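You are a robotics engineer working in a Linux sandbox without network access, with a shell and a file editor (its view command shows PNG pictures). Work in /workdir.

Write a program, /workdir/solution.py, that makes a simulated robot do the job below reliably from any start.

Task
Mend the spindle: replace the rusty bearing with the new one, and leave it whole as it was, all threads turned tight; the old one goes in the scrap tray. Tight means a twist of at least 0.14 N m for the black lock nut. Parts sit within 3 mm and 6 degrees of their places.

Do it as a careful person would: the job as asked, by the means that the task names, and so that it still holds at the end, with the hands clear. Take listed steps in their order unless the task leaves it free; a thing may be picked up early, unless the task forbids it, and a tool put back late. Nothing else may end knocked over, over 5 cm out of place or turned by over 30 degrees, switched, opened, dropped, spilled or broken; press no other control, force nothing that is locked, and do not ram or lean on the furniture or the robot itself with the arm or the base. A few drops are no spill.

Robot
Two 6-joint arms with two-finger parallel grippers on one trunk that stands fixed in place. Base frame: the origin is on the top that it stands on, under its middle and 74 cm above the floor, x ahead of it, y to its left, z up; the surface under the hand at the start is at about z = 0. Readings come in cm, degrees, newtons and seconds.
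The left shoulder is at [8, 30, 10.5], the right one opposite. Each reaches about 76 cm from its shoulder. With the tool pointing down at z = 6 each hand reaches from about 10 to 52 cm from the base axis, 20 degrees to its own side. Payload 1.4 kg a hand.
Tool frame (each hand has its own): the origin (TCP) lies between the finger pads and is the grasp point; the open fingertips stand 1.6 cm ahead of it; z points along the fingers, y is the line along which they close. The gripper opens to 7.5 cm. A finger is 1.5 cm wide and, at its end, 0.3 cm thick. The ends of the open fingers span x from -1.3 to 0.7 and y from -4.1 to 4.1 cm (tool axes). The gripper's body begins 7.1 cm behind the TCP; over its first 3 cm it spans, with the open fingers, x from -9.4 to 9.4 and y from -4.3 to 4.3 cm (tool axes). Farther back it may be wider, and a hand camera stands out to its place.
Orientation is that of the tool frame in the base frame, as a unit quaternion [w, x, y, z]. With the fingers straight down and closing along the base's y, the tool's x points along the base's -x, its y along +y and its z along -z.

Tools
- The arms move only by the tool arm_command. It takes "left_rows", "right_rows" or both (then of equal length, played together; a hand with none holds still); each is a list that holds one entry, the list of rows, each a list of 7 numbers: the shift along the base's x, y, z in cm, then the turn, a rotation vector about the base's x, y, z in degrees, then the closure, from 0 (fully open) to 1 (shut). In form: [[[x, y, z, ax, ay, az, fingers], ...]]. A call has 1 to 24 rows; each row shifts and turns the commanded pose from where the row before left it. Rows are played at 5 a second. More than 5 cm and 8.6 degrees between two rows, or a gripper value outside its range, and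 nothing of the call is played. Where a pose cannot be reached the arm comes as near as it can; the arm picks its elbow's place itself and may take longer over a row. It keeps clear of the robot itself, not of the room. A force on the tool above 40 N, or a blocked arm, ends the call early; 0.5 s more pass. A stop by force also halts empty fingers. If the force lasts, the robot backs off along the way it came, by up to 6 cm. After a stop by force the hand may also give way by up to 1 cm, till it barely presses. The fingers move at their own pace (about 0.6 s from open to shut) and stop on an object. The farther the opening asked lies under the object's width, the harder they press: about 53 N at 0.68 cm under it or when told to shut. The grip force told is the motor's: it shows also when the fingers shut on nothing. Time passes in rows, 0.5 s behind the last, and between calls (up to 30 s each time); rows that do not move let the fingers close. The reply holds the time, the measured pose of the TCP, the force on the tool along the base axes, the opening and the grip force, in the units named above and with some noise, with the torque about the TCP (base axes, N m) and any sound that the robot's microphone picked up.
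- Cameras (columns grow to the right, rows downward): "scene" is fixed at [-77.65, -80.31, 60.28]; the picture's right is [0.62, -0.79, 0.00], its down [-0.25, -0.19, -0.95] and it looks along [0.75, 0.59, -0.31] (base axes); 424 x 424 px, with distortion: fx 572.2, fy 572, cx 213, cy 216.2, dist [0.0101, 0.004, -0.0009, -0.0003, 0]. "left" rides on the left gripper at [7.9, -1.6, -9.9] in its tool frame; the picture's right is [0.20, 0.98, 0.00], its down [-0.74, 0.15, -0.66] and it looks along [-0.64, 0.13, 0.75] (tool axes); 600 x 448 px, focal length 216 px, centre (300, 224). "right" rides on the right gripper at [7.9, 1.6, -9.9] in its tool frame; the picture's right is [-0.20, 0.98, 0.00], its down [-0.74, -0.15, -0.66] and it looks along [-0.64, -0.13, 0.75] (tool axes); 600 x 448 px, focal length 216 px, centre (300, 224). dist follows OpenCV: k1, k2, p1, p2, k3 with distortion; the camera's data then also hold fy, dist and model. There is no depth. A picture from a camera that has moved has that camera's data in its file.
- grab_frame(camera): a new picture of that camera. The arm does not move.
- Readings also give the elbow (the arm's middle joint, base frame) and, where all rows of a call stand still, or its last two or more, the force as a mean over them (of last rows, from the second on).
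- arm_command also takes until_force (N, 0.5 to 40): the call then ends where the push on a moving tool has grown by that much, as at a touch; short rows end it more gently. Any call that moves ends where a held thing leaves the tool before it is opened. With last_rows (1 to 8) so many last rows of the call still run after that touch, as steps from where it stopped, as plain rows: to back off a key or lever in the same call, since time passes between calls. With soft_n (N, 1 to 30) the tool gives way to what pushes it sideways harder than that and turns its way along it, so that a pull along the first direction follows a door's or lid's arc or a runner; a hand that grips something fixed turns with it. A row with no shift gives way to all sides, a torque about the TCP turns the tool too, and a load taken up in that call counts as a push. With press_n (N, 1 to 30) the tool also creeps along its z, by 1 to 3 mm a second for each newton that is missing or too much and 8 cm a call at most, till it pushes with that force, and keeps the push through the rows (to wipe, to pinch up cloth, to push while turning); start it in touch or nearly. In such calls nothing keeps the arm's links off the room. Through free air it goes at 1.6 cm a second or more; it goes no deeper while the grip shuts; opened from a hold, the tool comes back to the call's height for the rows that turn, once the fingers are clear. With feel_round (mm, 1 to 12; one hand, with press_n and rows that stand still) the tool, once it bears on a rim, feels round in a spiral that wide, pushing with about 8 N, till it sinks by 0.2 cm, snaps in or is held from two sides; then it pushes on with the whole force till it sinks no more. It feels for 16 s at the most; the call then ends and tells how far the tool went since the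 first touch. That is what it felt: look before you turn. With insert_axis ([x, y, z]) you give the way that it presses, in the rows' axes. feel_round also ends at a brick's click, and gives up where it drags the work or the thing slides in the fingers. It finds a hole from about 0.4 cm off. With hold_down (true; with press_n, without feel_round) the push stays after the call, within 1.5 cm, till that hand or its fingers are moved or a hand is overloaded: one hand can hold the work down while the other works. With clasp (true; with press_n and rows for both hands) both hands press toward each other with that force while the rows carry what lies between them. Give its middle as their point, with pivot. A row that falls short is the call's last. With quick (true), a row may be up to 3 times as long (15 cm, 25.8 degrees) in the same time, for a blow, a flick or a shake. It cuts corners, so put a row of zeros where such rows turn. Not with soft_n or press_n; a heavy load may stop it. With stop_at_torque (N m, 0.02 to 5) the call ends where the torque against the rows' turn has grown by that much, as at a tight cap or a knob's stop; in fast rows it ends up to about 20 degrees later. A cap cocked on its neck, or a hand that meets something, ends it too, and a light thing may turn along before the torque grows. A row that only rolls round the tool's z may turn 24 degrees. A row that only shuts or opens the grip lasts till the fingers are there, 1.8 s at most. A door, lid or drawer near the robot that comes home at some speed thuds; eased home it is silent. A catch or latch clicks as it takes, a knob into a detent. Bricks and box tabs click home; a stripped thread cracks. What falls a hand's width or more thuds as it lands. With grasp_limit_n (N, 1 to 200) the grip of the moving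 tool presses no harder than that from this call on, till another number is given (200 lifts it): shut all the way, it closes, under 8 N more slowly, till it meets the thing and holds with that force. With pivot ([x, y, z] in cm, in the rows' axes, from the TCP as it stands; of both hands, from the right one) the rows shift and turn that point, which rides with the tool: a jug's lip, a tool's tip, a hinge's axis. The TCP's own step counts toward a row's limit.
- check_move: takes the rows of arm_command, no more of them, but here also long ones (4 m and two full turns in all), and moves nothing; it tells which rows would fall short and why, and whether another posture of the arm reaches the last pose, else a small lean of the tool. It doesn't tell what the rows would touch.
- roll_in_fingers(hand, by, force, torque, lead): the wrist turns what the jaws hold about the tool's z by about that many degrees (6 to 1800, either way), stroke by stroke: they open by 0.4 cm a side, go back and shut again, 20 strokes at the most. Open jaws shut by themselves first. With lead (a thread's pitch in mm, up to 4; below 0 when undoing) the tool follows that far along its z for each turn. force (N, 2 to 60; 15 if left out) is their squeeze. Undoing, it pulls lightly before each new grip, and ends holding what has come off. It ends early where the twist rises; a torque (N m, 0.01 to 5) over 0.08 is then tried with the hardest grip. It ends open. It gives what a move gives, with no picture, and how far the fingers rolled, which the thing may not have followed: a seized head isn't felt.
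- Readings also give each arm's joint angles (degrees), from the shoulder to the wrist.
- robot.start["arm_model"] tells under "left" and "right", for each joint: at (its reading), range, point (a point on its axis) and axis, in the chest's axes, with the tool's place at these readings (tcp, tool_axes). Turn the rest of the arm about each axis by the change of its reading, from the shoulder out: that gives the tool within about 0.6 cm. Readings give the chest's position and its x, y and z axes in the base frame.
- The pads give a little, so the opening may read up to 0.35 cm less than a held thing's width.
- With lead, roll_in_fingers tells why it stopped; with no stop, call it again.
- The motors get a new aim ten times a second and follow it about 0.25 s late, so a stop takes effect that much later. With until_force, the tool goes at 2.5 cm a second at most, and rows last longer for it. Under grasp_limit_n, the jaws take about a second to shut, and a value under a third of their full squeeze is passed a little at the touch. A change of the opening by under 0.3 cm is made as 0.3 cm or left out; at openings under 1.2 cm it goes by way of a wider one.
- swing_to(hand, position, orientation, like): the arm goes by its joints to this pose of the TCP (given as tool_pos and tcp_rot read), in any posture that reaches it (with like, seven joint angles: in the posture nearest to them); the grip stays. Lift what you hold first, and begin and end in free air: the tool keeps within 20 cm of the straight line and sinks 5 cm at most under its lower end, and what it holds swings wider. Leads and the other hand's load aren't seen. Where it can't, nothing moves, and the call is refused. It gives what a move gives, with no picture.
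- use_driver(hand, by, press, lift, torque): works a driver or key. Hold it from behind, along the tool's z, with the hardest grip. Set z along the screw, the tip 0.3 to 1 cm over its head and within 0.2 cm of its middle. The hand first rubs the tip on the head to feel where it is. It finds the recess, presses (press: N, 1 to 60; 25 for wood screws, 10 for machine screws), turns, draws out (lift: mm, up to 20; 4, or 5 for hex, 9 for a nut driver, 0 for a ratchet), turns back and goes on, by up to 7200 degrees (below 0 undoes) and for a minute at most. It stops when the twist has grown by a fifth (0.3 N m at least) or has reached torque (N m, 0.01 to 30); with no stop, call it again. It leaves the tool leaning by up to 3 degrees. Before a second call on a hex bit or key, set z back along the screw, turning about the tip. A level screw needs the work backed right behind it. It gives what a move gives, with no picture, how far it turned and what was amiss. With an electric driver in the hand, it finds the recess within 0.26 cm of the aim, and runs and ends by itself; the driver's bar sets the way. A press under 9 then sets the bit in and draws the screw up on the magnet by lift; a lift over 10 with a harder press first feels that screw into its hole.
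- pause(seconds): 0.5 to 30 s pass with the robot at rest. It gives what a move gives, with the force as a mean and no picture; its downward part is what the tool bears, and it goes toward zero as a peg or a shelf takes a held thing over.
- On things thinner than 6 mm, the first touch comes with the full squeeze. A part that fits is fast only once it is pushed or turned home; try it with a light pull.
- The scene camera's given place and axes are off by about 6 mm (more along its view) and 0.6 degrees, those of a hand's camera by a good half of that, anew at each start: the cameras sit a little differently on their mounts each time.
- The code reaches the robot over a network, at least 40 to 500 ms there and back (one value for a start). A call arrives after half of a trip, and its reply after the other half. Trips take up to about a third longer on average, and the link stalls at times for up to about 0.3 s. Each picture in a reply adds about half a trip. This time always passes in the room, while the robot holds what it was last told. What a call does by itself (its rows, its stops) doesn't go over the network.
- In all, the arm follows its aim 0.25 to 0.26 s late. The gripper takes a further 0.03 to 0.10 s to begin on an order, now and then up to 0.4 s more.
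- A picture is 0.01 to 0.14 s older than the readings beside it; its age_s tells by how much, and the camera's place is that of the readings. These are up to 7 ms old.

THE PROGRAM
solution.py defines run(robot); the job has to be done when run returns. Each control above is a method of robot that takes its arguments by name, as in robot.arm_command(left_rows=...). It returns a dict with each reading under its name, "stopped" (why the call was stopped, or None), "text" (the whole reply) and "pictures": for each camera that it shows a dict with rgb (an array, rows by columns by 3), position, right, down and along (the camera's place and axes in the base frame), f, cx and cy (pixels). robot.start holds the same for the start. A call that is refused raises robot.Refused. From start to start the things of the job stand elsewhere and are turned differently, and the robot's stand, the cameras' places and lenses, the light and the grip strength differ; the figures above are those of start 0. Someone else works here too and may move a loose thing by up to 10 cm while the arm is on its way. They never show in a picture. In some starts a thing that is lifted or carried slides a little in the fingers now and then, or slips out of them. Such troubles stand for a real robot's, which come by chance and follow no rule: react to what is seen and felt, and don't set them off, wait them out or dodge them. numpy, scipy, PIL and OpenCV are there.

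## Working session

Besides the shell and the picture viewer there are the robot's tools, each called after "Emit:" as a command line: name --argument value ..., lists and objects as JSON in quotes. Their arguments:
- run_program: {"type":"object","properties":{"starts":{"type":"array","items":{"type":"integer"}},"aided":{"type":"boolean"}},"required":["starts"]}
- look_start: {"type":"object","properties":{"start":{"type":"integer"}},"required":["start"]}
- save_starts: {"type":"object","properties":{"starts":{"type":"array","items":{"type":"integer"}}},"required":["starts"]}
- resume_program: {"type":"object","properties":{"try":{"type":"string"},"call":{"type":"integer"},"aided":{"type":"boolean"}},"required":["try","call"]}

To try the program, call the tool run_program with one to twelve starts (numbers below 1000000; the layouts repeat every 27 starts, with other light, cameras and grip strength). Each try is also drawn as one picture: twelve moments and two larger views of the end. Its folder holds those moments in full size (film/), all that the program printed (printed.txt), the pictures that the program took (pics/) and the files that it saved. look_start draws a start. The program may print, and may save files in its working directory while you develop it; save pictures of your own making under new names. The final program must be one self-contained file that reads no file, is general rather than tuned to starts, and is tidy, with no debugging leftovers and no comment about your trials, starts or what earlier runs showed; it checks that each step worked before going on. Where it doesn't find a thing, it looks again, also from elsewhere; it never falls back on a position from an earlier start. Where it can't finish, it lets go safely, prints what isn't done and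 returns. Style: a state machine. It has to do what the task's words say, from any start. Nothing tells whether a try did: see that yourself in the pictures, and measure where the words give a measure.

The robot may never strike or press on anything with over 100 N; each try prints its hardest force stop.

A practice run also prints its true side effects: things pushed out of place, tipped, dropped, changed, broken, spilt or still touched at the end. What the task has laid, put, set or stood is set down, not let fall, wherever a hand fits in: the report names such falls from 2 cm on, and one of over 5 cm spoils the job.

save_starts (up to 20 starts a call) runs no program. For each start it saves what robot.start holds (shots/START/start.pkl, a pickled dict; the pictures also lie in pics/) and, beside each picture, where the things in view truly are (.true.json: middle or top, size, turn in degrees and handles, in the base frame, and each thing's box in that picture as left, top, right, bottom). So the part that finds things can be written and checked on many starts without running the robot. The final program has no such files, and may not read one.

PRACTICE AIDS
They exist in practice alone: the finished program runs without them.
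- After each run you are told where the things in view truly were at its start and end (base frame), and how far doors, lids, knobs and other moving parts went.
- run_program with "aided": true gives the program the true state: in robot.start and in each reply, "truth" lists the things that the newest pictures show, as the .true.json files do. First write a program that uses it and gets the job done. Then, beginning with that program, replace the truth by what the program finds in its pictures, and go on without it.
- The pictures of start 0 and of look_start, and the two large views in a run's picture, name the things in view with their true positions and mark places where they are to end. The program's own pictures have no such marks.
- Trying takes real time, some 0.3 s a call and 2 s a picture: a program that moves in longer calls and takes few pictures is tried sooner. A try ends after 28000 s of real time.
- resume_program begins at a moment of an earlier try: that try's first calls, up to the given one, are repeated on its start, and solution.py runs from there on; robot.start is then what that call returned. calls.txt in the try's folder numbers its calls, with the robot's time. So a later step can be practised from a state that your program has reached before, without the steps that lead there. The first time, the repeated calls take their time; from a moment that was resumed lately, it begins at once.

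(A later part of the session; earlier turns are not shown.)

```bash
cd /workdir && cat src/f_job.py | tail -n +331
```

```text
    def leave_nut(self):
        arm = self.arm
        arm.opening = 2 * NUT.radius + 2
        arm.twist(self.nut_grip(), 0)
        arm.slide(arm.facing(self.on_shaft(arm.HIGH + .5), 14))

    def unscrew(self):
        """Turns the nut off its thread; it stays lying on the shaft."""
        self.reach_round_nut()
        needed = max(360, (THREAD_LENGTH - self.rise) / THREAD_PITCH * 360 + 150)
        for count in range(18):
            needed -= self.stroke(1, 1. if self.rise < .15 else .5)[0]
            if count % 3 == 2 or needed < 0:
                self.measure_nut()
            if needed < 0 and self.rise > THREAD_LENGTH - .17:
                self.leave_nut()
                self.nut_engaged = False
                return self.decide
        raise Trouble("the nut does not come off")

    def take_off(self):
        """Lifts the top part off the shaft."""
        part = self.stack[-1]
        arm = self.use(self.nearest_arms(self.bench.tray.p)[0] if part is RUSTY else self.parking_arm())
        grasp = lambda place: arm.gripping(place, part.gap, self.PITCH)
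        overhang = self.stack[-2].radius - part.radius if len(self.stack) > 1 else 0
        arm.opening = 2 * part.radius + (min(1.5, 2 * overhang - .5) if overhang > .6 else 1.5)
        arm.travel(grasp(self.on_shaft(max(SHAFT_TOP, part.seat + self.rise + part.height) + 1)))
        place = self.height_on_shaft(self.sight_spindle(), part, min(part.seat, part.seat + self.rise))
        if place is None:
            self.missing.append(self.stack.pop())
            self.rise = 0.
            raise Trouble("the %s is not on the shaft" % part.name)
        balanced = place[2] > SHAFT_TOP - .2
        self.rise = place[2] - part.seat if abs(place[2] - part.seat - self.rise) > .3 else self.rise
        offset = at_height((place - self.spindle) * balanced, part.seat + self.rise)
        arm.slide(grasp(self.spindle + offset + (part.height + .5) * UP), pace=1.5, until_force=15)
        self.sight_spindle()
        arm.settle(grasp(self.spindle + offset + (part.height + .1) * UP), .2, .4, 2)
        goal = grasp(self.spindle + offset)
        arm.slide(goal, pace=.5, until_force=12)
        arm.settle(goal, .15, .12)
        if np.linalg.norm(goal.p - arm.pose.p) > .45:
            raise Trouble("the fingers did not get round the " + part.name)
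        arm.grip(part, self.spindle + offset + UP * part.height / 2)
        self.stack.pop()
        self.rise = 0.
        self.draw_off()
        if not arm.locate_load(arm.look()):
            raise Trouble("the %s was not seen in the fingers" % part.name)
        if self.load_on_shaft():
            raise Trouble("the %s did not come clear of the shaft" % part.name)
        return self.decide

    def load_on_shaft(self):
        place = self.arm.load_place
        return span(place, self.spindle) < 1.5 and place[2] < SHAFT_TOP + .3

    def draw_off(self):
        """Lifts the held part off the shaft, easing off where it sticks. Failing that, lowers it and lets go."""
        arm, part = self.arm, self.arm.load.part
        for _ in range(3):
            arm.slide(arm.placing(self.on_shaft(SHAFT_TOP + 1.1)), pace=1, until_force=16)
            self.check_grip()
            if arm.load_place[2] > SHAFT_TOP + .5:
                return
            arm.play([arm.q])
        arm.slide(arm.placing(self.on_shaft(part.seat)), pace=.5, until_force=10)
        arm.release(2 * part.radius + 1.4)
        self.missing.append(part)
        self.nut_engaged = part is NUT and RUSTY in self.stack
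        raise Trouble("the %s sticks on the shaft" % part.name)

    def parking_arm(self):
        """The arm on the side away from the tray."""
        return self.nearest_arms(self.bench.tray.p)[1]

    def park(self):
        """Lays the held part on a bare spot of the bench."""
        arm, part = self.arm, self.arm.load.part
        width = 2 * part.radius + 1.4
        for _ in range(4):
            options = [(arm.placing(spot, swivel), spot, swivel)
                       for spot in self.bench.spots(arm, arm.load.pitch) for swivel in self.swivels(arm)[:3]]
            option = self.plan(arm, options, width)
            if option is None:
                self.survey()
                raise Trouble("there is no room for the " + part.name)
            _, spot, swivel = option
            view = self.hover(spot + 8 * UP, swivel)
            self.bench.note(view)
            if self.bench.is_bare(view, spot):
                self.lay_down(spot, swivel, width)
                return self.decide
        raise Trouble("no bare spot was found for the " + part.name)

    def scrap(self):
        """Lays the rusty bearing in the tray, looking for the tray again on the way down."""
        arm, width = self.arm, 2 * RUSTY.radius + .9
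        if not self.bench.tray and not self.search([arm], lambda: self.bench.tray):
            raise Trouble("the scrap tray was not found")
        tray = self.bench.tray
        floor = sorted(lattice([-1, 0, 1], [-2.2, 0, 2.2], [TRAY_FLOOR]), key=np.linalg.norm)
        options = [(arm.placing(tray.apply(spot), swivel), spot, swivel)
                   for spot in floor for swivel in self.swivels(arm)]
        option = self.plan(arm, options, width)
        if option is None:
            raise Trouble("the scrap tray cannot be reached")
        _, spot, swivel = option
        self.bench.tray = self.hover(tray.apply(spot) + 9 * UP, swivel).find_tray() or tray
        if span(self.bench.tray.p, tray.p) > 2:
            raise Trouble("the scrap tray is not where it was")
        place = at_height(tray.apply(spot) + self.bench.tray.p - tray.p, TRAY_FLOOR)
        if not self.hover(place + 4.5 * UP, swivel).is_in_tray(place):
            self.bench.tray = None
            raise Trouble("the scrap tray is not under the hand")
        self.lay_down(place, swivel, width)
        return self.decide

    def grasp(self, arm, part, pitch, swivel, height=0):
        """The tool round a part on the bench, or some height above that. A tilted part is taken deeper."""
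        pose = self.bench.parts[part]
        depth = part.height / 2 + .5 * (1 - pose.R[2, 2])
        return arm.gripping(pose.p + UP * (height - depth), part.gap, pitch, swivel)

    def plan_grasp(self, part):
        """An arm, a lean and a swivel for taking a part across a level diameter, or None.

        The working lean is tried first. A steeper one keeps the gripper's body off tall things beyond the part.
        """
        pose, width = self.bench.parts[part], 2 * part.radius + 1.8
        arms = self.nearest_arms(self.bench.tray.p if part is RUSTY else pose.p)
        for arm in (arm for arm in arms if arm.reach(pose.p) < 48):
            self.use(arm)
            if arm.reach(pose.p) < 23:
                arm.travel(self.overview(arm, arm.bearing(pose.p)))
            leans, swivels = [self.PITCH, 12, 0, -12, -24, 36], self.swivels(arm)
            if pose.R[2, 2] < .99:
                downhill = bearing_of(pose.R[:, 2]) - arm.bearing(pose.p)
                leans, swivels = [0, 12, -12, -24, self.PITCH], [(downhill + way) % 360 - 180 for way in (0, 180)]
            elif span(pose.p, self.spindle) < 12:
                inward = (bearing_of(self.spindle - pose.p) - arm.bearing(pose.p) + 180) % 360 - 180
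                leans += [44] if is_askew(part, pose) else []
                swivels += [inward, inward + 15, inward - 15]
            options = [(self.grasp(arm, part, pitch, swivel), pitch, swivel) for pitch in leans for swivel in swivels]
            if part not in self.laid:
                options = self.bench.roomiest_first(arm, options, width)
            option = self.plan(arm, options, width, pose.p)
            if option:
                return arm, option[1], option[2]
        return None

    def pick(self):
        """Takes a part that lies askew, or else the next one, looking for it again on the way down.

        Where the fingers cannot get at it, a part that is in their way is taken first.
        """
        wanted = self.bench.askew() or self.next_part()
        for part in self.bench.cluster(wanted):
            plan = self.plan_grasp(part)
            if plan:
                break
        else:
            del self.bench.parts[wanted]
            self.missing.append(wanted)
            raise Trouble("the %s cannot be reached" % wanted.name)
        (arm, pitch, swivel), askew = plan, is_askew(part, self.bench.parts[part])
        grasp = lambda height: self.grasp(arm, part, pitch, swivel, height)
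        arm.opening = 2 * part.radius + 1.8
        for height, reach in [(5.5, 1.5)] if askew else [(7.5, 2.4), (3., 1.)]:
            arm.travel(grasp(height))
            view, expected = arm.look(), self.bench.parts.pop(part).p
            found = askew and view.match_askew(part, expected) or view.match_flat(part, expected, reach)
            if found is None:
                self.missing.append(part)
                raise Trouble("the %s is not where it was" % part.name)
            self.bench.parts[part] = found
        arm.settle(grasp(part.height + .4), .2, .4, 3)
        arm.slide(grasp(0), pace=.5, until_force=12)
        arm.settle(grasp(0), .18, .12)
        if np.linalg.norm(grasp(0).p - arm.pose.p) > .5:
            raise Trouble("the fingers did not get round the " + part.name)
        arm.grip(part, found.p, found.R[:, 2])
        del self.bench.parts[part]
        arm.slide(arm.pose.shifted(3 * UP))
        self.check_grip()
        if not arm.locate_load(arm.look()):
            raise Trouble("the %s was not seen in the fingers" % part.name)
        return self.decide

    def aim(self, level):
        """Looks at the shaft and the held part, and brings the part over the shaft at a level."""
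        arm = self.arm
        self.check_grip()
        if not arm.locate_load(self.sight_spindle()):
            raise Trouble("the %s was not seen in the fingers" % arm.load.part.name)
        arm.settle(arm.placing(self.on_shaft(level)), .07, .15, 5)

    def feel_for_shaft(self, radius):
        """Bears down lightly and circles, so that the held part drops over what it rests on."""
        arm = self.arm
        below = self.on_shaft(arm.load_place[2] - .45)
        spiral = [below + turn(UP * 45 * k) @ [radius * min(1, (k + 2) / 14), 0, 0] for k in range(21)]
        arm.play(arm.leading(arm.route([arm.placing(point) for point in spiral + [below]])))

    def lower_onto(self, seat):
        """Lowers the held part along the shaft in steps too short to press hard, feeling round where it catches."""
        arm, catches = self.arm, 0
        low_enough = min(seat + .35, SHAFT_TOP - .28)
        while arm.load_place[2] > low_enough and catches < (3 if arm.load_place[2] > SHAFT_TOP - .25 else 6):
            goal = max(arm.load_place[2] - 1.2, seat - .45)
            arm.slide(arm.placing(self.on_shaft(goal)), pace=.5)
            self.check_grip()
            if arm.load_place[2] > max(goal + .6, low_enough):
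                self.feel_for_shaft(.25 + .08 * (catches % 3))
                catches += 1
        if arm.load_place[2] > min(seat + 1.2, SHAFT_TOP - .25):
            raise Trouble("the %s does not go down the shaft" % arm.load.part.name)

    def put_on(self):
        """Slips the held part over the shaft and lets it go on its seat."""
        arm, part = self.arm, self.arm.load.part
        seat = part.seat + (THREAD_LENGTH if part is NUT else 0)
        arm.travel(arm.placing(self.on_shaft(SHAFT_TOP + 1.2)))
        self.aim(SHAFT_TOP + .65)
        self.aim(SHAFT_TOP + .3)
        if abs(arm.load.pitch - self.PITCH) > 5:
            return self.decide
        self.lower_onto(seat)
        arm.release(2 * part.radius + 1.4)
        self.missing.append(part)
        arm.slide(arm.gripping(self.on_shaft(max(SHAFT_TOP, seat + part.height) + 1.2), 0, self.PITCH))
        view = arm.look()
        arm.locate_spindle(view, spindle_solid(self.stack + [part], seat - part.seat))
        place = self.height_on_shaft(view, part, part.seat)
        if place is None:
            raise Trouble("the %s is not on the shaft" % part.name)
        self.missing.remove(part)
        self.stack.append(part)
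        self.rise = place[2] - part.seat
        if not -THREAD_LENGTH / 2 < place[2] - seat < .25:
            raise Trouble("the %s is not on its seat" % part.name)
        self.rise = seat - part.seat
        return self.decide

    def take_sideways(self):
        """A nut that has slid past its thread is upside down. Takes it off again with the fingers level."""
        arm, place = self.use(self.nearest_arms(self.spindle)[1]), self.on_shaft(NUT.seat + self.rise)
        arm.opening = 2 * NUT.radius + 2
        arm.travel(arm.gripping(self.on_shaft(SHAFT_TOP + 1.5), 0, self.PITCH))
        self.sight_spindle()
        goal = arm.gripping(place, .15, 90) @ Pose([0, 0, .8])
        arm.slide(goal.shifted(3 * UP))
        arm.settle(goal.shifted(1.8 * UP), .2, .3)
        arm.slide(goal, pace=.5, until_force=12)
        arm.settle(goal, .2, .15)
        arm.grip(NUT, place + UP * NUT.height / 2)
        self.stack.pop()
        self.rise = 0.
        for level in np.arange(place[2] + .7, SHAFT_TOP + 1.9, .7):
            arm.slide(arm.placing(self.on_shaft(level)), pace=.5)
            self.check_grip()
        if self.load_on_shaft():
            raise Trouble("the %s did not come clear of the shaft" % NUT.name)
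        arm.slide(arm.facing(at_height(arm.pose.p, arm.HIGH + 1), self.PITCH))
        return self.decide

    def tip_over(self):
        """Sets the held part on its rim, leaning so far that it settles on a face: the nut on its other one."""
        arm, part = self.arm, self.arm.load.part
        width, pitch = 2 * part.radius + 2, 30 if arm.load.pitch % 180 < 85 else -35
        options = [(arm.placing(spot, swivel, pitch - arm.load.pitch),)
                   for spot in self.bench.spots(arm, pitch) for swivel in self.swivels(arm)[::np.sign(pitch)]]
        option = self.plan(arm, options, width)
        if option is None:
            self.survey()
            raise Trouble("there is no room for the " + part.name)
        arm.travel(option[0].shifted(2.3 * UP))
        arm.slide(option[0].shifted(-1.1 * UP), pace=.4, until_force=8)
        self.check_grip()
        arm.release(width)
        self.missing.append(part)
        arm.slide(arm.pose.shifted(6 * UP))
        return self.decide

    def screw(self):
        """Runs the nut down its thread."""
        self.nut_engaged = True
        self.reach_round_nut()
        for count in range(20):
            starting, near = self.rise > THREAD_LENGTH - .2, self.rise < .15
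            _, ended = self.stroke(-1, .5, 8 if near else 13, .3 * starting, stop_at_torque=.15)
            if not ended or near or count % 3 == 2:
                self.arm.release(self.arm.opening)
                self.measure_nut()
            if not ended and self.rise < .22:
                return self.tighten
        raise Trouble("the nut does not run down")

    def tighten(self):
        """Turns the nut on in small steps till it resists with the twist wanted."""
        arm = self.arm
        arm.twist(self.nut_grip(), 85)
        arm.twist(self.nut_grip(), 70, step=4)
        friction = abs(arm.torque)
        arm.settle(arm.facing(self.nut_grip(), 0, 70), .12, .2)
        arm.set_opening(2 * NUT.radius - 1.1)
        if not arm.spans(NUT):
            raise Trouble("the fingers missed the nut")
        goal, twist = arm.swivel(), 0
        while twist < self.TWIST and goal > -40:
            goal -= 3 if twist < .15 else 1.5
            arm.play([arm.joints_toward(arm.facing(self.nut_grip(), 0, goal), arm.q)])
            twist = arm.torque - friction
        arm.release(2 * NUT.radius + 2)
        self.measure_nut()
        self.leave_nut()
        if twist < self.TWIST or self.rise > .25:
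            raise Trouble("the nut is not tight")
        self.rise, self.tight = 0., True
        return self.decide

    def recover(self):
        """Finds out whether the hand still holds its part, and lifts it clear."""
        arm = self.arm
        if arm.load and not arm.spans(arm.load.part):
            self.missing.append(arm.load.part)
            arm.load = None
        if not arm.load:
            arm.set_opening(max(arm.width + .8, arm.opening))
        elif self.load_on_shaft():
            self.draw_off()
        at_spindle = span(arm.pose.p, self.spindle) < 5
        arm.slide(arm.pose.shifted(UP * max(0, arm.HIGH - arm.pose.p[2] if at_spindle else 5 - arm.pose.p[2])),
                  pace=1, until_force=25)
        return self.decide

    def finish(self):
        self.rest(self.arm)
        print("The spindle is mended and the rusty bearing is in the scrap tray.")

    def give_up(self):
        """Sets down what is held, draws the hand back and says what is left to do."""
        arm = self.arm
        with suppress(*self.troubles):
            if arm.load:
                self.park()
        with suppress(*self.troubles):
            if arm.load:
                arm.slide(arm.pose.shifted(-UP * (arm.load_place[2] + .5)), pace=.5, until_force=12)
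                arm.release(2 * arm.load.part.radius + 1.4)
        with suppress(*self.troubles):
            self.rest(arm)
        undone = [] if self.scrapped else ["the rusty bearing is not in the scrap tray"]
        undone += ["the %s is not on the spindle" % part.name for part in MENDED if part not in self.stack]
        print("Not done: " + "; ".join(undone + ["the lock nut has not been tightened"] * (not self.tight)) + ".")


def run(robot):
    Job(robot).run()
```

```bash
cd /workdir && cat src/d_arm.py
```

```text
# -------------------------------------------------------------------------------------- arms

class Trouble(Exception):
    """A step did not go as planned."""


class Calibration:
    """Kalman filter over the spindle's place (x, y, yaw) and each arm's joint errors.

    Each arm has six lasting errors and six passing ones (play and sag) that fade as the joints move.
    """

    LASTING = np.array([1.6, 1.0, 1.2, 2.2, 1.7, 2.2])
    PASSING = np.array([.2, .15, .2, .25, .25, .25])

    def __init__(self):
        self.restart(np.zeros(3))

    def restart(self, place):
        """Forgets everything but a guess of the spindle's place."""
        self.x = np.r_[place, np.zeros(24)]
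        self.P = np.diag(np.r_[3., 3., 10., np.tile(np.r_[self.LASTING, self.PASSING], 2)] ** 2)

    @staticmethod
    def first(hand):
        return 3 if hand == "left" else 15

    def joint_errors(self, hand, x=None):
        first = self.first(hand)
        return (self.x if x is None else x)[first:first + 12].reshape(2, 6).sum(0)

    def spindle(self, x=None):
        x = self.x if x is None else x
        return Pose([x[0], x[1], 0], turn([0, 0, x[2]]))

    def joints_moved(self, hand, change):
        index = self.first(hand) + 6 + np.arange(6)
        kept = np.exp(-np.abs(change) / np.array([1., 8., 8., 8., 1., 1.]) - .02)
        self.x[index] *= kept
        self.P[index] *= kept[:, None]
        self.P[:, index] *= kept
        self.P[index, index] += (1 - kept ** 2) * self.PASSING ** 2

    def spread(self, J):
        """The covariance of a camera's pose that changes with the state as J tells."""
        return J @ self.P @ J.T + np.diag([.02] * 3 + [.05] * 3) ** 2

    def absorb(self, observed, prior, fit):
        """Takes over a fit of the pose observed(x) that began from zero with the covariance prior."""
        inverse, x = np.linalg.inv, self.x
        firmness, pull = inverse(fit.covariance) - inverse(prior), inverse(fit.covariance) @ fit.x
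        for _ in range(3):
            J = jacobian(observed, x)
            before = self.spread(J)
            after, gain = inverse(inverse(before) + firmness), self.P @ J.T @ inverse(before)
            x = self.x + gain @ after @ (pull - firmness @ (observed(x) + J @ (self.x - x)))
        self.x, self.P = x, self.P - gain @ (before - after) @ gain.T
        self.P = (self.P + self.P.T) / 2


class Load(namedtuple("Load", "part pose")):
    """A part in the fingers, with the pose of its middle in the tool frame."""

    @property
    def pitch(self):
        """The tool's lean at which the part is level."""
        return np.degrees(np.arctan2(-self.pose.R[0, 2], -self.pose.R[2, 2]))


class Arm:
    """One arm with its gripper and camera. Poses are true ones, as far as the calibration knows."""

    OPEN = 7.5
    TRAIL = np.array([.25, .52, .55, .63, .48, .43])     # how far the joints trail their commands
    HIGH = 19.3                                          # the height at which a held part clears the shaft
    NEAR = (17., 21.)                                    # the reaches between which the arm swings round

    def __init__(self, robot, hand, calibration):
        self.robot, self.hand, self.calibration = robot, hand, calibration
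        self.chain = Chain(robot.start, hand)
        self.side = np.sign(self.chain.base[1])
        self.q = self.chain.home.copy()
        self.take_readings(robot.start)
        self.command, self.opening, self.load = self.q.copy(), self.width, None
        self.mount = self.chain.tool.inverse() @ Picture(robot.start["pictures"][hand]).told_pose
        self.mount_known = False
        self.calibrate_mount(Picture(robot.start["pictures"][hand]))

    # where it is

    def take_readings(self, reply):
        w, x, y, z = reply[self.hand + "_tcp_rot"]
        read = Pose(reply[self.hand + "_tool_pos"], Rotation.from_quat([x, y, z, w]).as_matrix())
        joints = np.delete(np.array(reply[self.hand + "_joint angles"], float), 2)
        q = self.chain.inverse(read, joints)
        q = joints if q is None else q
        self.calibration.joints_moved(self.hand, q - self.q)
        self.q, self.torque = q, reply[self.hand + "_ft_torque"][2]
        self.width, self.squeeze = reply[self.hand + "_gripper_width"], reply[self.hand + "_finger_force"]

    def pose_at(self, q, x=None):
        return self.chain.forward(q + self.calibration.joint_errors(self.hand, x))

    @property
    def pose(self):
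        return self.pose_at(self.q)

    @property
    def load_place(self):
        """Where the middle of the held part's underside is."""
        return (self.pose @ self.load.pose).apply(-UP * self.load.part.height / 2)

    def bearing(self, point):
        return bearing_of(point - self.chain.base)

    def reach(self, point):
        return span(point, self.chain.base)

    def swivel(self):
        """How far the tool is turned about the vertical from facing away from the arm's base."""
        pose = self.pose
        return (bearing_of(pose.R[:, 1]) - 90 - self.bearing(pose.p) + 180) % 360 - 180

    # poses

    def point(self, reach, bearing, z):
        return self.chain.base + turn(UP * bearing) @ [reach, 0, z]

    def facing(self, point, pitch, swivel=0):
        """The tool at a point, leaning away from the arm's base, or swivelled from there."""
        return Pose(point, pointing_down(self.bearing(point) + swivel, pitch))

    def gripping(self, place, gap, pitch, swivel=0):
        """The tool round a ring that lies at a place, with the fingertips by gap above it."""
        R = self.facing(place, pitch, swivel).R
        lowest = min((R @ FINGER[corner])[2] for corner in ("outer_tip", "far_tip"))
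        return Pose(place - at_height(R @ [.01 * pitch - .15, 0, 1.45], lowest - gap), R)

    def placing(self, place, swivel=0, tilt=0):
        """The tool such that the held part rests at a place, level or with some tilt."""
        R = self.facing(place, self.load.pitch + tilt, swivel).R
        return Pose(place + UP * resting_height(self.load.part, tilt) - R @ self.load.pose.p, R)

    def joints_for(self, pose, near=None):
        """The joint readings at which the tool truly has this pose, or None."""
        errors = self.calibration.joint_errors(self.hand)
        if near is None:
            near = self.chain.home * [1, 0, 0, 0, 0, 0] + [0, 0, 100, 60, 90, 0]
            near[0] += (self.bearing(pose.p) - self.bearing(self.chain.tool.p)) * self.chain.axes[0][2]
        q = self.chain.inverse(pose, near + errors)
        return None if q is None else q - errors

    def joints_toward(self, pose, q):
        """The same, but where the wrist cannot bend far enough, the tool leans outward instead."""
        across, most = turn(UP * self.bearing(pose.p))[:, 1], self.chain.limits[3, 1] - 1
        for _ in range(8):
            q = self.joints_for(pose, q)
            if q is None or q[3] < most:
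                break
            pose = pose.plus(np.r_[0, 0, 0, (most - .2 - q[3]) * across])
        if q is None or self.chain.margin(q) < -4:
            raise Trouble("a pose is out of the %s arm's reach" % self.hand)
        return q

    def route(self, stops):
        """Joint waypoints through some poses: straight in height and reach, round about the arm's base."""
        sector = lambda bearing: Pose(self.chain.base, turn(UP * bearing))
        waypoints, q, last = [], self.q, self.pose
        for goal in stops:
            a, b = self.bearing(last.p), self.bearing(goal.p)
            start = sector(a).inverse() @ last
            step = (sector(b).inverse() @ goal).minus(start)
            count = max(np.linalg.norm(step[:3]) / 1.5, np.linalg.norm(step[3:]) / 10, abs(b - a) / 6)
            for share in np.linspace(0, 1, int(count) + 2)[1:]:
                q = self.joints_toward(sector(a + share * (b - a)) @ start.plus(share * step), q)
                waypoints.append(q)
            last = goal
        return waypoints

    def stops_to(self, goal):
        """The way to a pose above everything on the bench: up, in, round, out and down."""
        def raised(pose, farthest=np.inf):
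            reach = np.clip(self.reach(pose.p), self.NEAR[0], farthest)
            return Pose(self.point(reach, self.bearing(pose.p), max(pose.p[2], self.HIGH)), pose.R)

        start = self.pose
        if span(start.p, goal.p) < 3 and min(start.p[2], goal.p[2]) > 3.5:
            return [goal]
        ends = [[pose.shifted(UP * np.clip(self.HIGH - pose.p[2], 0, 3)), raised(pose)] for pose in (start, goal)]
        swings = abs(self.bearing(start.p) - self.bearing(goal.p)) > 15
        middle = [raised(pose, self.NEAR[1]) for pose in (start, goal) if swings]
        return ends[0] + middle + ends[1][::-1] + [goal]

    def can_reach(self, goal, spare):
        """Whether the tool can come down to a pose, with so much to spare, and not meet the robot itself."""
        q = self.joints_for(goal)
        if q is None or self.chain.margin(q) < 2 or q[2] < 25:
            return False
        beyond = goal.shifted(-.5 * UP - spare * unit(at_height(goal.p - self.chain.base, 0)))
        try:
            path = self.route(self.stops_to(goal.shifted(3 * UP)) + [beyond])
        except Trouble:
            return False
        rows = self.rows([path[int(i)] for i in np.linspace(0, len(path) - 1, 20)], split=False)
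        return "fall short" not in self.robot.check_move(**{self.hand + "_rows": [rows]})["text"]

    # moves

    def rows(self, path, split=True, longest=1):
        """The rows that take the commanded pose through the joint commands of a path."""
        poses, rows = [self.chain.forward(q) for q in [self.command] + list(path)], []
        for a, b in zip(poses, poses[1:]):
            step = b.minus(a)
            count = 1 + split * int(max(np.linalg.norm(step[:3]) / 4.9, np.linalg.norm(step[3:]) / 8.5) / longest)
            rows += [[*map(float, step / count), float(np.clip(1 - self.opening / self.OPEN, 0, 1))]] * count
        return rows

    def play(self, path, rest=1, **options):
        """Sends the joint commands of a path. Tells whether all of it was played."""
        path = list(path) or [self.command]
        rows = self.rows(path + path[-1:] * rest, longest=3 if options.get("quick") else 1)
        for first in range(0, len(rows), 24):
            reply = self.robot.arm_command(**{self.hand + "_rows": [rows[first:first + 24]]}, **options)
            self.take_readings(reply)
            if reply["stopped"] or "out of reach" in reply["text"]:
                self.command = self.abreast(path) if "row's line" in reply["text"] else self.q.copy()
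                return False
        self.command = path[-1]
        return True

    def abreast(self, path):
        """The command on a nearly straight path that is as far along it as the tool has got."""
        commands = np.array([self.command] + path)
        points = np.array([self.chain.forward(q).p for q in commands])
        ahead = np.maximum.accumulate((points - self.chain.forward(self.q).p) @ (points[-1] - points[0]))
        return np.array([np.interp(0, ahead, joint) for joint in commands.T])

    def leading(self, waypoints):
        """The commands under which the joints, with their friction, pass through the waypoints."""
        commands, last, lead = [], self.q, np.clip(self.command - self.q, -2 * self.TRAIL, 2 * self.TRAIL)
        for q in waypoints:
            way = np.where(np.abs(q - last) > .07, np.sign(q - last), 0)
            usual = (way * lead < .6 * self.TRAIL) | (np.abs(q - self.q) > 6)
            lead = np.where((way != 0) & usual, way * self.TRAIL * .9, lead)
            commands.append(np.clip(q + lead, self.chain.limits[:, 0] + .1, self.chain.limits[:, 1] - .1))
            last = np.where(way != 0, q, last)
        return commands

    def paced(self, commands, pace):
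        """The same way in rows of about pace cm, shorter at both ends."""
        commands = np.array([self.command] + commands)
        poses = [self.chain.forward(q) for q in commands]
        steps = np.array([b.minus(a) for a, b in zip(poses, poses[1:])])
        lengths = np.maximum(np.linalg.norm(steps[:, :3], axis=1) / pace, np.linalg.norm(steps[:, 3:], axis=1) / 7.5)
        marks = np.r_[0, np.cumsum(lengths + 1e-6)]
        ramp = np.minimum(*(np.arange(1, int(marks[-1]) + 4)[::way] / 3 for way in (1, -1))).clip(None, 1)
        times = np.cumsum(ramp) * marks[-1] / ramp.sum()
        return list(np.array([np.interp(times, marks, joint) for joint in commands.T]).T)

    def slide(self, *stops, pace=2., **options):
        """Moves through some poses. Tells whether it got to the last one."""
        return self.play(self.paced(self.leading(self.route(stops)), pace), **options)

    def travel(self, goal):
        if not self.slide(*self.stops_to(goal), pace=3.2):
            raise Trouble("the %s arm was stopped on its way" % self.hand)
        self.command = self.q + np.clip(self.command - self.q, -1.7 * self.TRAIL, 1.7 * self.TRAIL)

    def settle(self, goal, aside=.1, upward=.15, tries=4):
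        """Nudges the joints till the tool stands at a pose, within so much aside and upward."""
        for _ in range(tries):
            if span(goal.p, self.pose.p) < aside and abs(goal.p[2] - self.pose.p[2]) < upward:
                break
            self.play(self.leading(self.route([goal])))

    def twist(self, point, swivel, climb=0., step=22., **options):
        """Turns the upright tool about a point to a swivel. The fingers first take their new opening."""
        start = self.swivel()
        shares = np.linspace(0, 1, int(abs(swivel - start) / step) + 2)[1:]
        waypoints, q = [], self.q
        for share in shares:
            q = self.joints_toward(self.facing(point + UP * share * climb, 0, start + share * (swivel - start)), q)
            waypoints.append(q)
        return self.play([self.command] + self.leading(waypoints), quick=True, **options)

    # fingers

    def set_opening(self, width):
        """Opens or shuts the fingers, and gives them more time if they are late."""
        self.opening = min(width, self.OPEN)
        self.play([], rest=2)
        if abs(self.width - self.opening) > .4 and self.squeeze < 30:
            self.play([], rest=2)

    def spans(self, part):
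        """Whether the fingers rest on something as wide as this part."""
        return -.62 < self.width - 2 * part.radius < .05

    def grip(self, part, middle, axis=UP):
        """Shuts the fingers firmly on a part with its middle at a point."""
        self.set_opening(2 * part.radius - 1.1)
        if not self.spans(part):
            self.set_opening(2 * part.radius + 1.4)
            raise Trouble("the fingers missed the " + part.name)
        pose = self.pose
        x, _, z = axis @ pose.R
        self.load = Load(part, Pose(pose.inverse().apply(middle) * [1, 0, 1], turn([0, bearing_of([z, x]), 0])))

    def release(self, width):
        """Takes the push off and opens the fingers."""
        self.play([self.q + np.clip(self.command - self.q, -.7 * self.TRAIL, .7 * self.TRAIL)], rest=0)
        self.load = None
        self.set_opening(width)

    # camera

    def look(self):
        data = self.robot.grab_frame(camera=self.hand)["pictures"][self.hand]
        if not self.mount_known and not self.load:
            self.calibrate_mount(Picture(data))
        return View(data, self.pose @ self.mount, self.mount, self.width, self.load)

    def calibrate_mount(self, picture):
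        """Finds how the camera truly sits on the gripper from the fingers' outline."""
        for begin in sorted(lattice(*[within(1.7, .4)] * 3, [0], [0], [0]), key=np.linalg.norm):
            fit = fit_edges(picture, Fingers(self.width), lambda x: self.mount.plus(x).inverse(), np.zeros(6),
                            np.eye(6) * .35 ** 2, edges=(6, 4, 3, 2, 1.5, 1, 1), begin=begin)
            if fit.support > .8:
                self.mount, self.mount_known = self.mount.plus(fit.x), True
                return

    def locate_spindle(self, view, solid):
        """Fits the spindle in the newest view and updates the calibration. Gives the support, or 0 for no match."""
        calibration = self.calibration
        seen_from = lambda x: calibration.spindle(x).inverse() @ self.pose_at(self.q, x) @ self.mount
        expected = seen_from(calibration.x)
        observed = lambda x: seen_from(x).minus(expected)
        prior = calibration.spread(jacobian(observed, calibration.x))
        rough = np.linalg.eigvalsh(prior[3:, 3:]).max() > 1
        prior *= 4 if rough else 1
        fit = view.fit_spindle(solid, lambda step: expected.plus(step).inverse(), prior, rough)
        if fit.count < 200 or fit.support < (.48 if rough else .33):
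            return 0
        calibration.absorb(observed, prior, fit)
        view.camera = self.pose @ self.mount
        return fit.support

    def locate_load(self, view):
        """Finds how the held part now sits in the fingers. Tells whether it was seen."""
        part, solid = self.load.part, part_solid(self.load.part)
        frame = self.mount.inverse() @ self.load.pose
        shifts, best, begin = lattice(within(1.2, .08), [-.08, 0, .08], within(.9, .08)), 0, None
        for tilt in within(36, 4):
            R = turn([0, tilt, 0])
            scores = view.rate(solid, frame @ Pose(R=R), shifts @ R, view.behind_fingers)
            scores -= .04 * np.linalg.norm(shifts, axis=1) + .002 * abs(tilt)
            if scores.max() > best:
                best, begin = scores.max(), np.r_[shifts[scores.argmax()], tilt]
        if best < .3:
            return False
        moved = lambda x: Pose(x[:3], turn([0, x[3], 0]))
        fit = fit_edges(view, solid, lambda x: frame @ moved(x), np.zeros(4), np.diag([.3, .08, .2, 4]) ** 2,
                        (), (2, 1.5, 1.2, 1, 1), view.behind_fingers, begin)
        if fit.support < .35:
            return False
        self.load = view.load = Load(part, self.load.pose @ moved(fit.x))
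        return True
```

```bash
cd /workdir && ls runs/053_start133 runs/053_start133/pics | head -30; tail -45 runs/053_start133/calls.txt | cut -c1-260
```

```text
runs/053_start133:
calls.txt
film
film.png
pics
printed.txt
solution.py

runs/053_start133/pics:
000_left.json
000_left.png
000_right.json
000_right.png
000_scene.json
000_scene.png
011_left.json
011_left.png
014_left.json
014_left.png
017_left.json
017_left.png
019_left.json
019_left.png
021_left.json
021_left.png
024_left.json
024_left.png
026_left.json
026_left.png
029_left.json
260 477.2 s arm_command
261 478.1 s arm_command
262 479.1 s arm_command
263 479.9 s arm_command
264 480.2 s check_move
265 480.3 s check_move
266 480.4 s check_move
267 480.6 s check_move
268 480.7 s check_move
269 480.8 s check_move
270 480.9 s check_move
271 481.1 s check_move
272 481.2 s check_move
273 481.3 s check_move
274 481.5 s check_move
275 481.6 s check_move
276 482.0 s check_move
277 482.1 s check_move
278 482.3 s check_move
279 482.4 s check_move
280 482.5 s check_move
281 482.7 s check_move
282 482.8 s check_move
283 482.9 s check_move
284 483.1 s check_move
285 483.2 s check_move
286 483.4 s check_move
287 483.5 s check_move
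288 483.6 s check_move
289 483.7 s check_move
290 483.9 s check_move
291 484.0 s check_move
292 484.1 s check_move
293 484.3 s check_move
294 484.4 s check_move
295 484.5 s check_move
296 484.7 s check_move
297 484.8 s check_move
298 484.9 s check_move
299 485.1 s check_move
300 485.9 s arm_command
301 487.5 s arm_command
302 488.3 s arm_command
303 490.1 s arm_command
304 491.1 s arm_command
```

```bash
cd /workdir && sed -n 60,175p runs/053_start139/calls.txt | cut -c1-220
```

```text
60 194.1 s arm_command
61 199.0 s arm_command
62 199.4 s grab_frame
63 203.7 s arm_command
64 208.6 s arm_command
65 212.6 s arm_command
66 217.5 s arm_command
67 221.4 s arm_command
68 226.3 s arm_command
69 226.7 s grab_frame
70 231.2 s arm_command
71 236.2 s arm_command
72 239.7 s arm_command
73 244.6 s arm_command
74 245.0 s grab_frame
75 248.4 s arm_command
76 250.3 s arm_command
77 253.8 s arm_command
78 258.7 s arm_command
79 259.1 s grab_frame
80 261.2 s arm_command
81 261.6 s grab_frame
82 264.0 s arm_command
83 265.3 s arm_command
84 266.6 s arm_command
85 267.9 s arm_command
86 269.2 s arm_command
87 271.3 s arm_command
88 273.2 s arm_command
89 274.5 s arm_command
90 276.4 s arm_command
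91 277.7 s arm_command
92 279.6 s arm_command
93 280.9 s arm_command
94 282.6 s arm_command
95 283.7 s arm_command
96 285.4 s arm_command
97 287.2 s arm_command
98 289.2 s arm_command
99 289.6 s grab_frame
100 292.9 s arm_command
101 293.3 s grab_frame
102 298.6 s arm_command
103 302.1 s arm_command
104 302.5 s grab_frame
105 304.1 s arm_command
106 306.3 s arm_command
107 306.7 s grab_frame
108 309.4 s arm_command
109 310.7 s arm_command
110 312.0 s arm_command
111 314.9 s arm_command
112 316.6 s arm_command
113 319.2 s arm_command
114 321.7 s arm_command
115 322.1 s grab_frame
116 323.7 s arm_command
117 326.0 s arm_command
118 326.4 s grab_frame
119 329.1 s arm_command
120 332.6 s arm_command
121 335.2 s arm_command
122 336.5 s arm_command
123 337.8 s arm_command
124 341.2 s arm_command
125 342.9 s arm_command
126 345.5 s arm_command
127 347.4 s arm_command
128 347.8 s grab_frame
129 349.4 s arm_command
130 350.7 s arm_command
131 353.0 s arm_command
132 353.4 s grab_frame
133 356.3 s arm_command
134 357.6 s arm_command
135 361.2 s arm_command
136 363.1 s arm_command
137 365.4 s arm_command
138 367.5 s arm_command
139 367.9 s grab_frame
140 369.5 s arm_command
141 370.8 s arm_command
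142 373.0 s arm_command
143 373.4 s grab_frame
144 375.7 s arm_command
145 378.0 s arm_command
146 380.9 s arm_command
147 382.6 s arm_command
148 385.2 s arm_command
149 387.1 s arm_command
150 387.5 s grab_frame
151 389.1 s arm_command
152 391.1 s arm_command
153 391.5 s grab_frame
154 394.4 s arm_command
155 397.4 s arm_command
156 399.2 s arm_command
157 401.7 s arm_command
158 404.3 s arm_command
159 404.6 s grab_frame
160 406.3 s arm_command
161 407.6 s arm_command
162 409.9 s arm_command
163 410.3 s grab_frame
164 413.2 s arm_command
165 414.5 s arm_command
166 415.8 s arm_command
167 418.9 s arm_command
168 421.5 s arm_command
169 424.3 s arm_command
170 428.1 s arm_command
```

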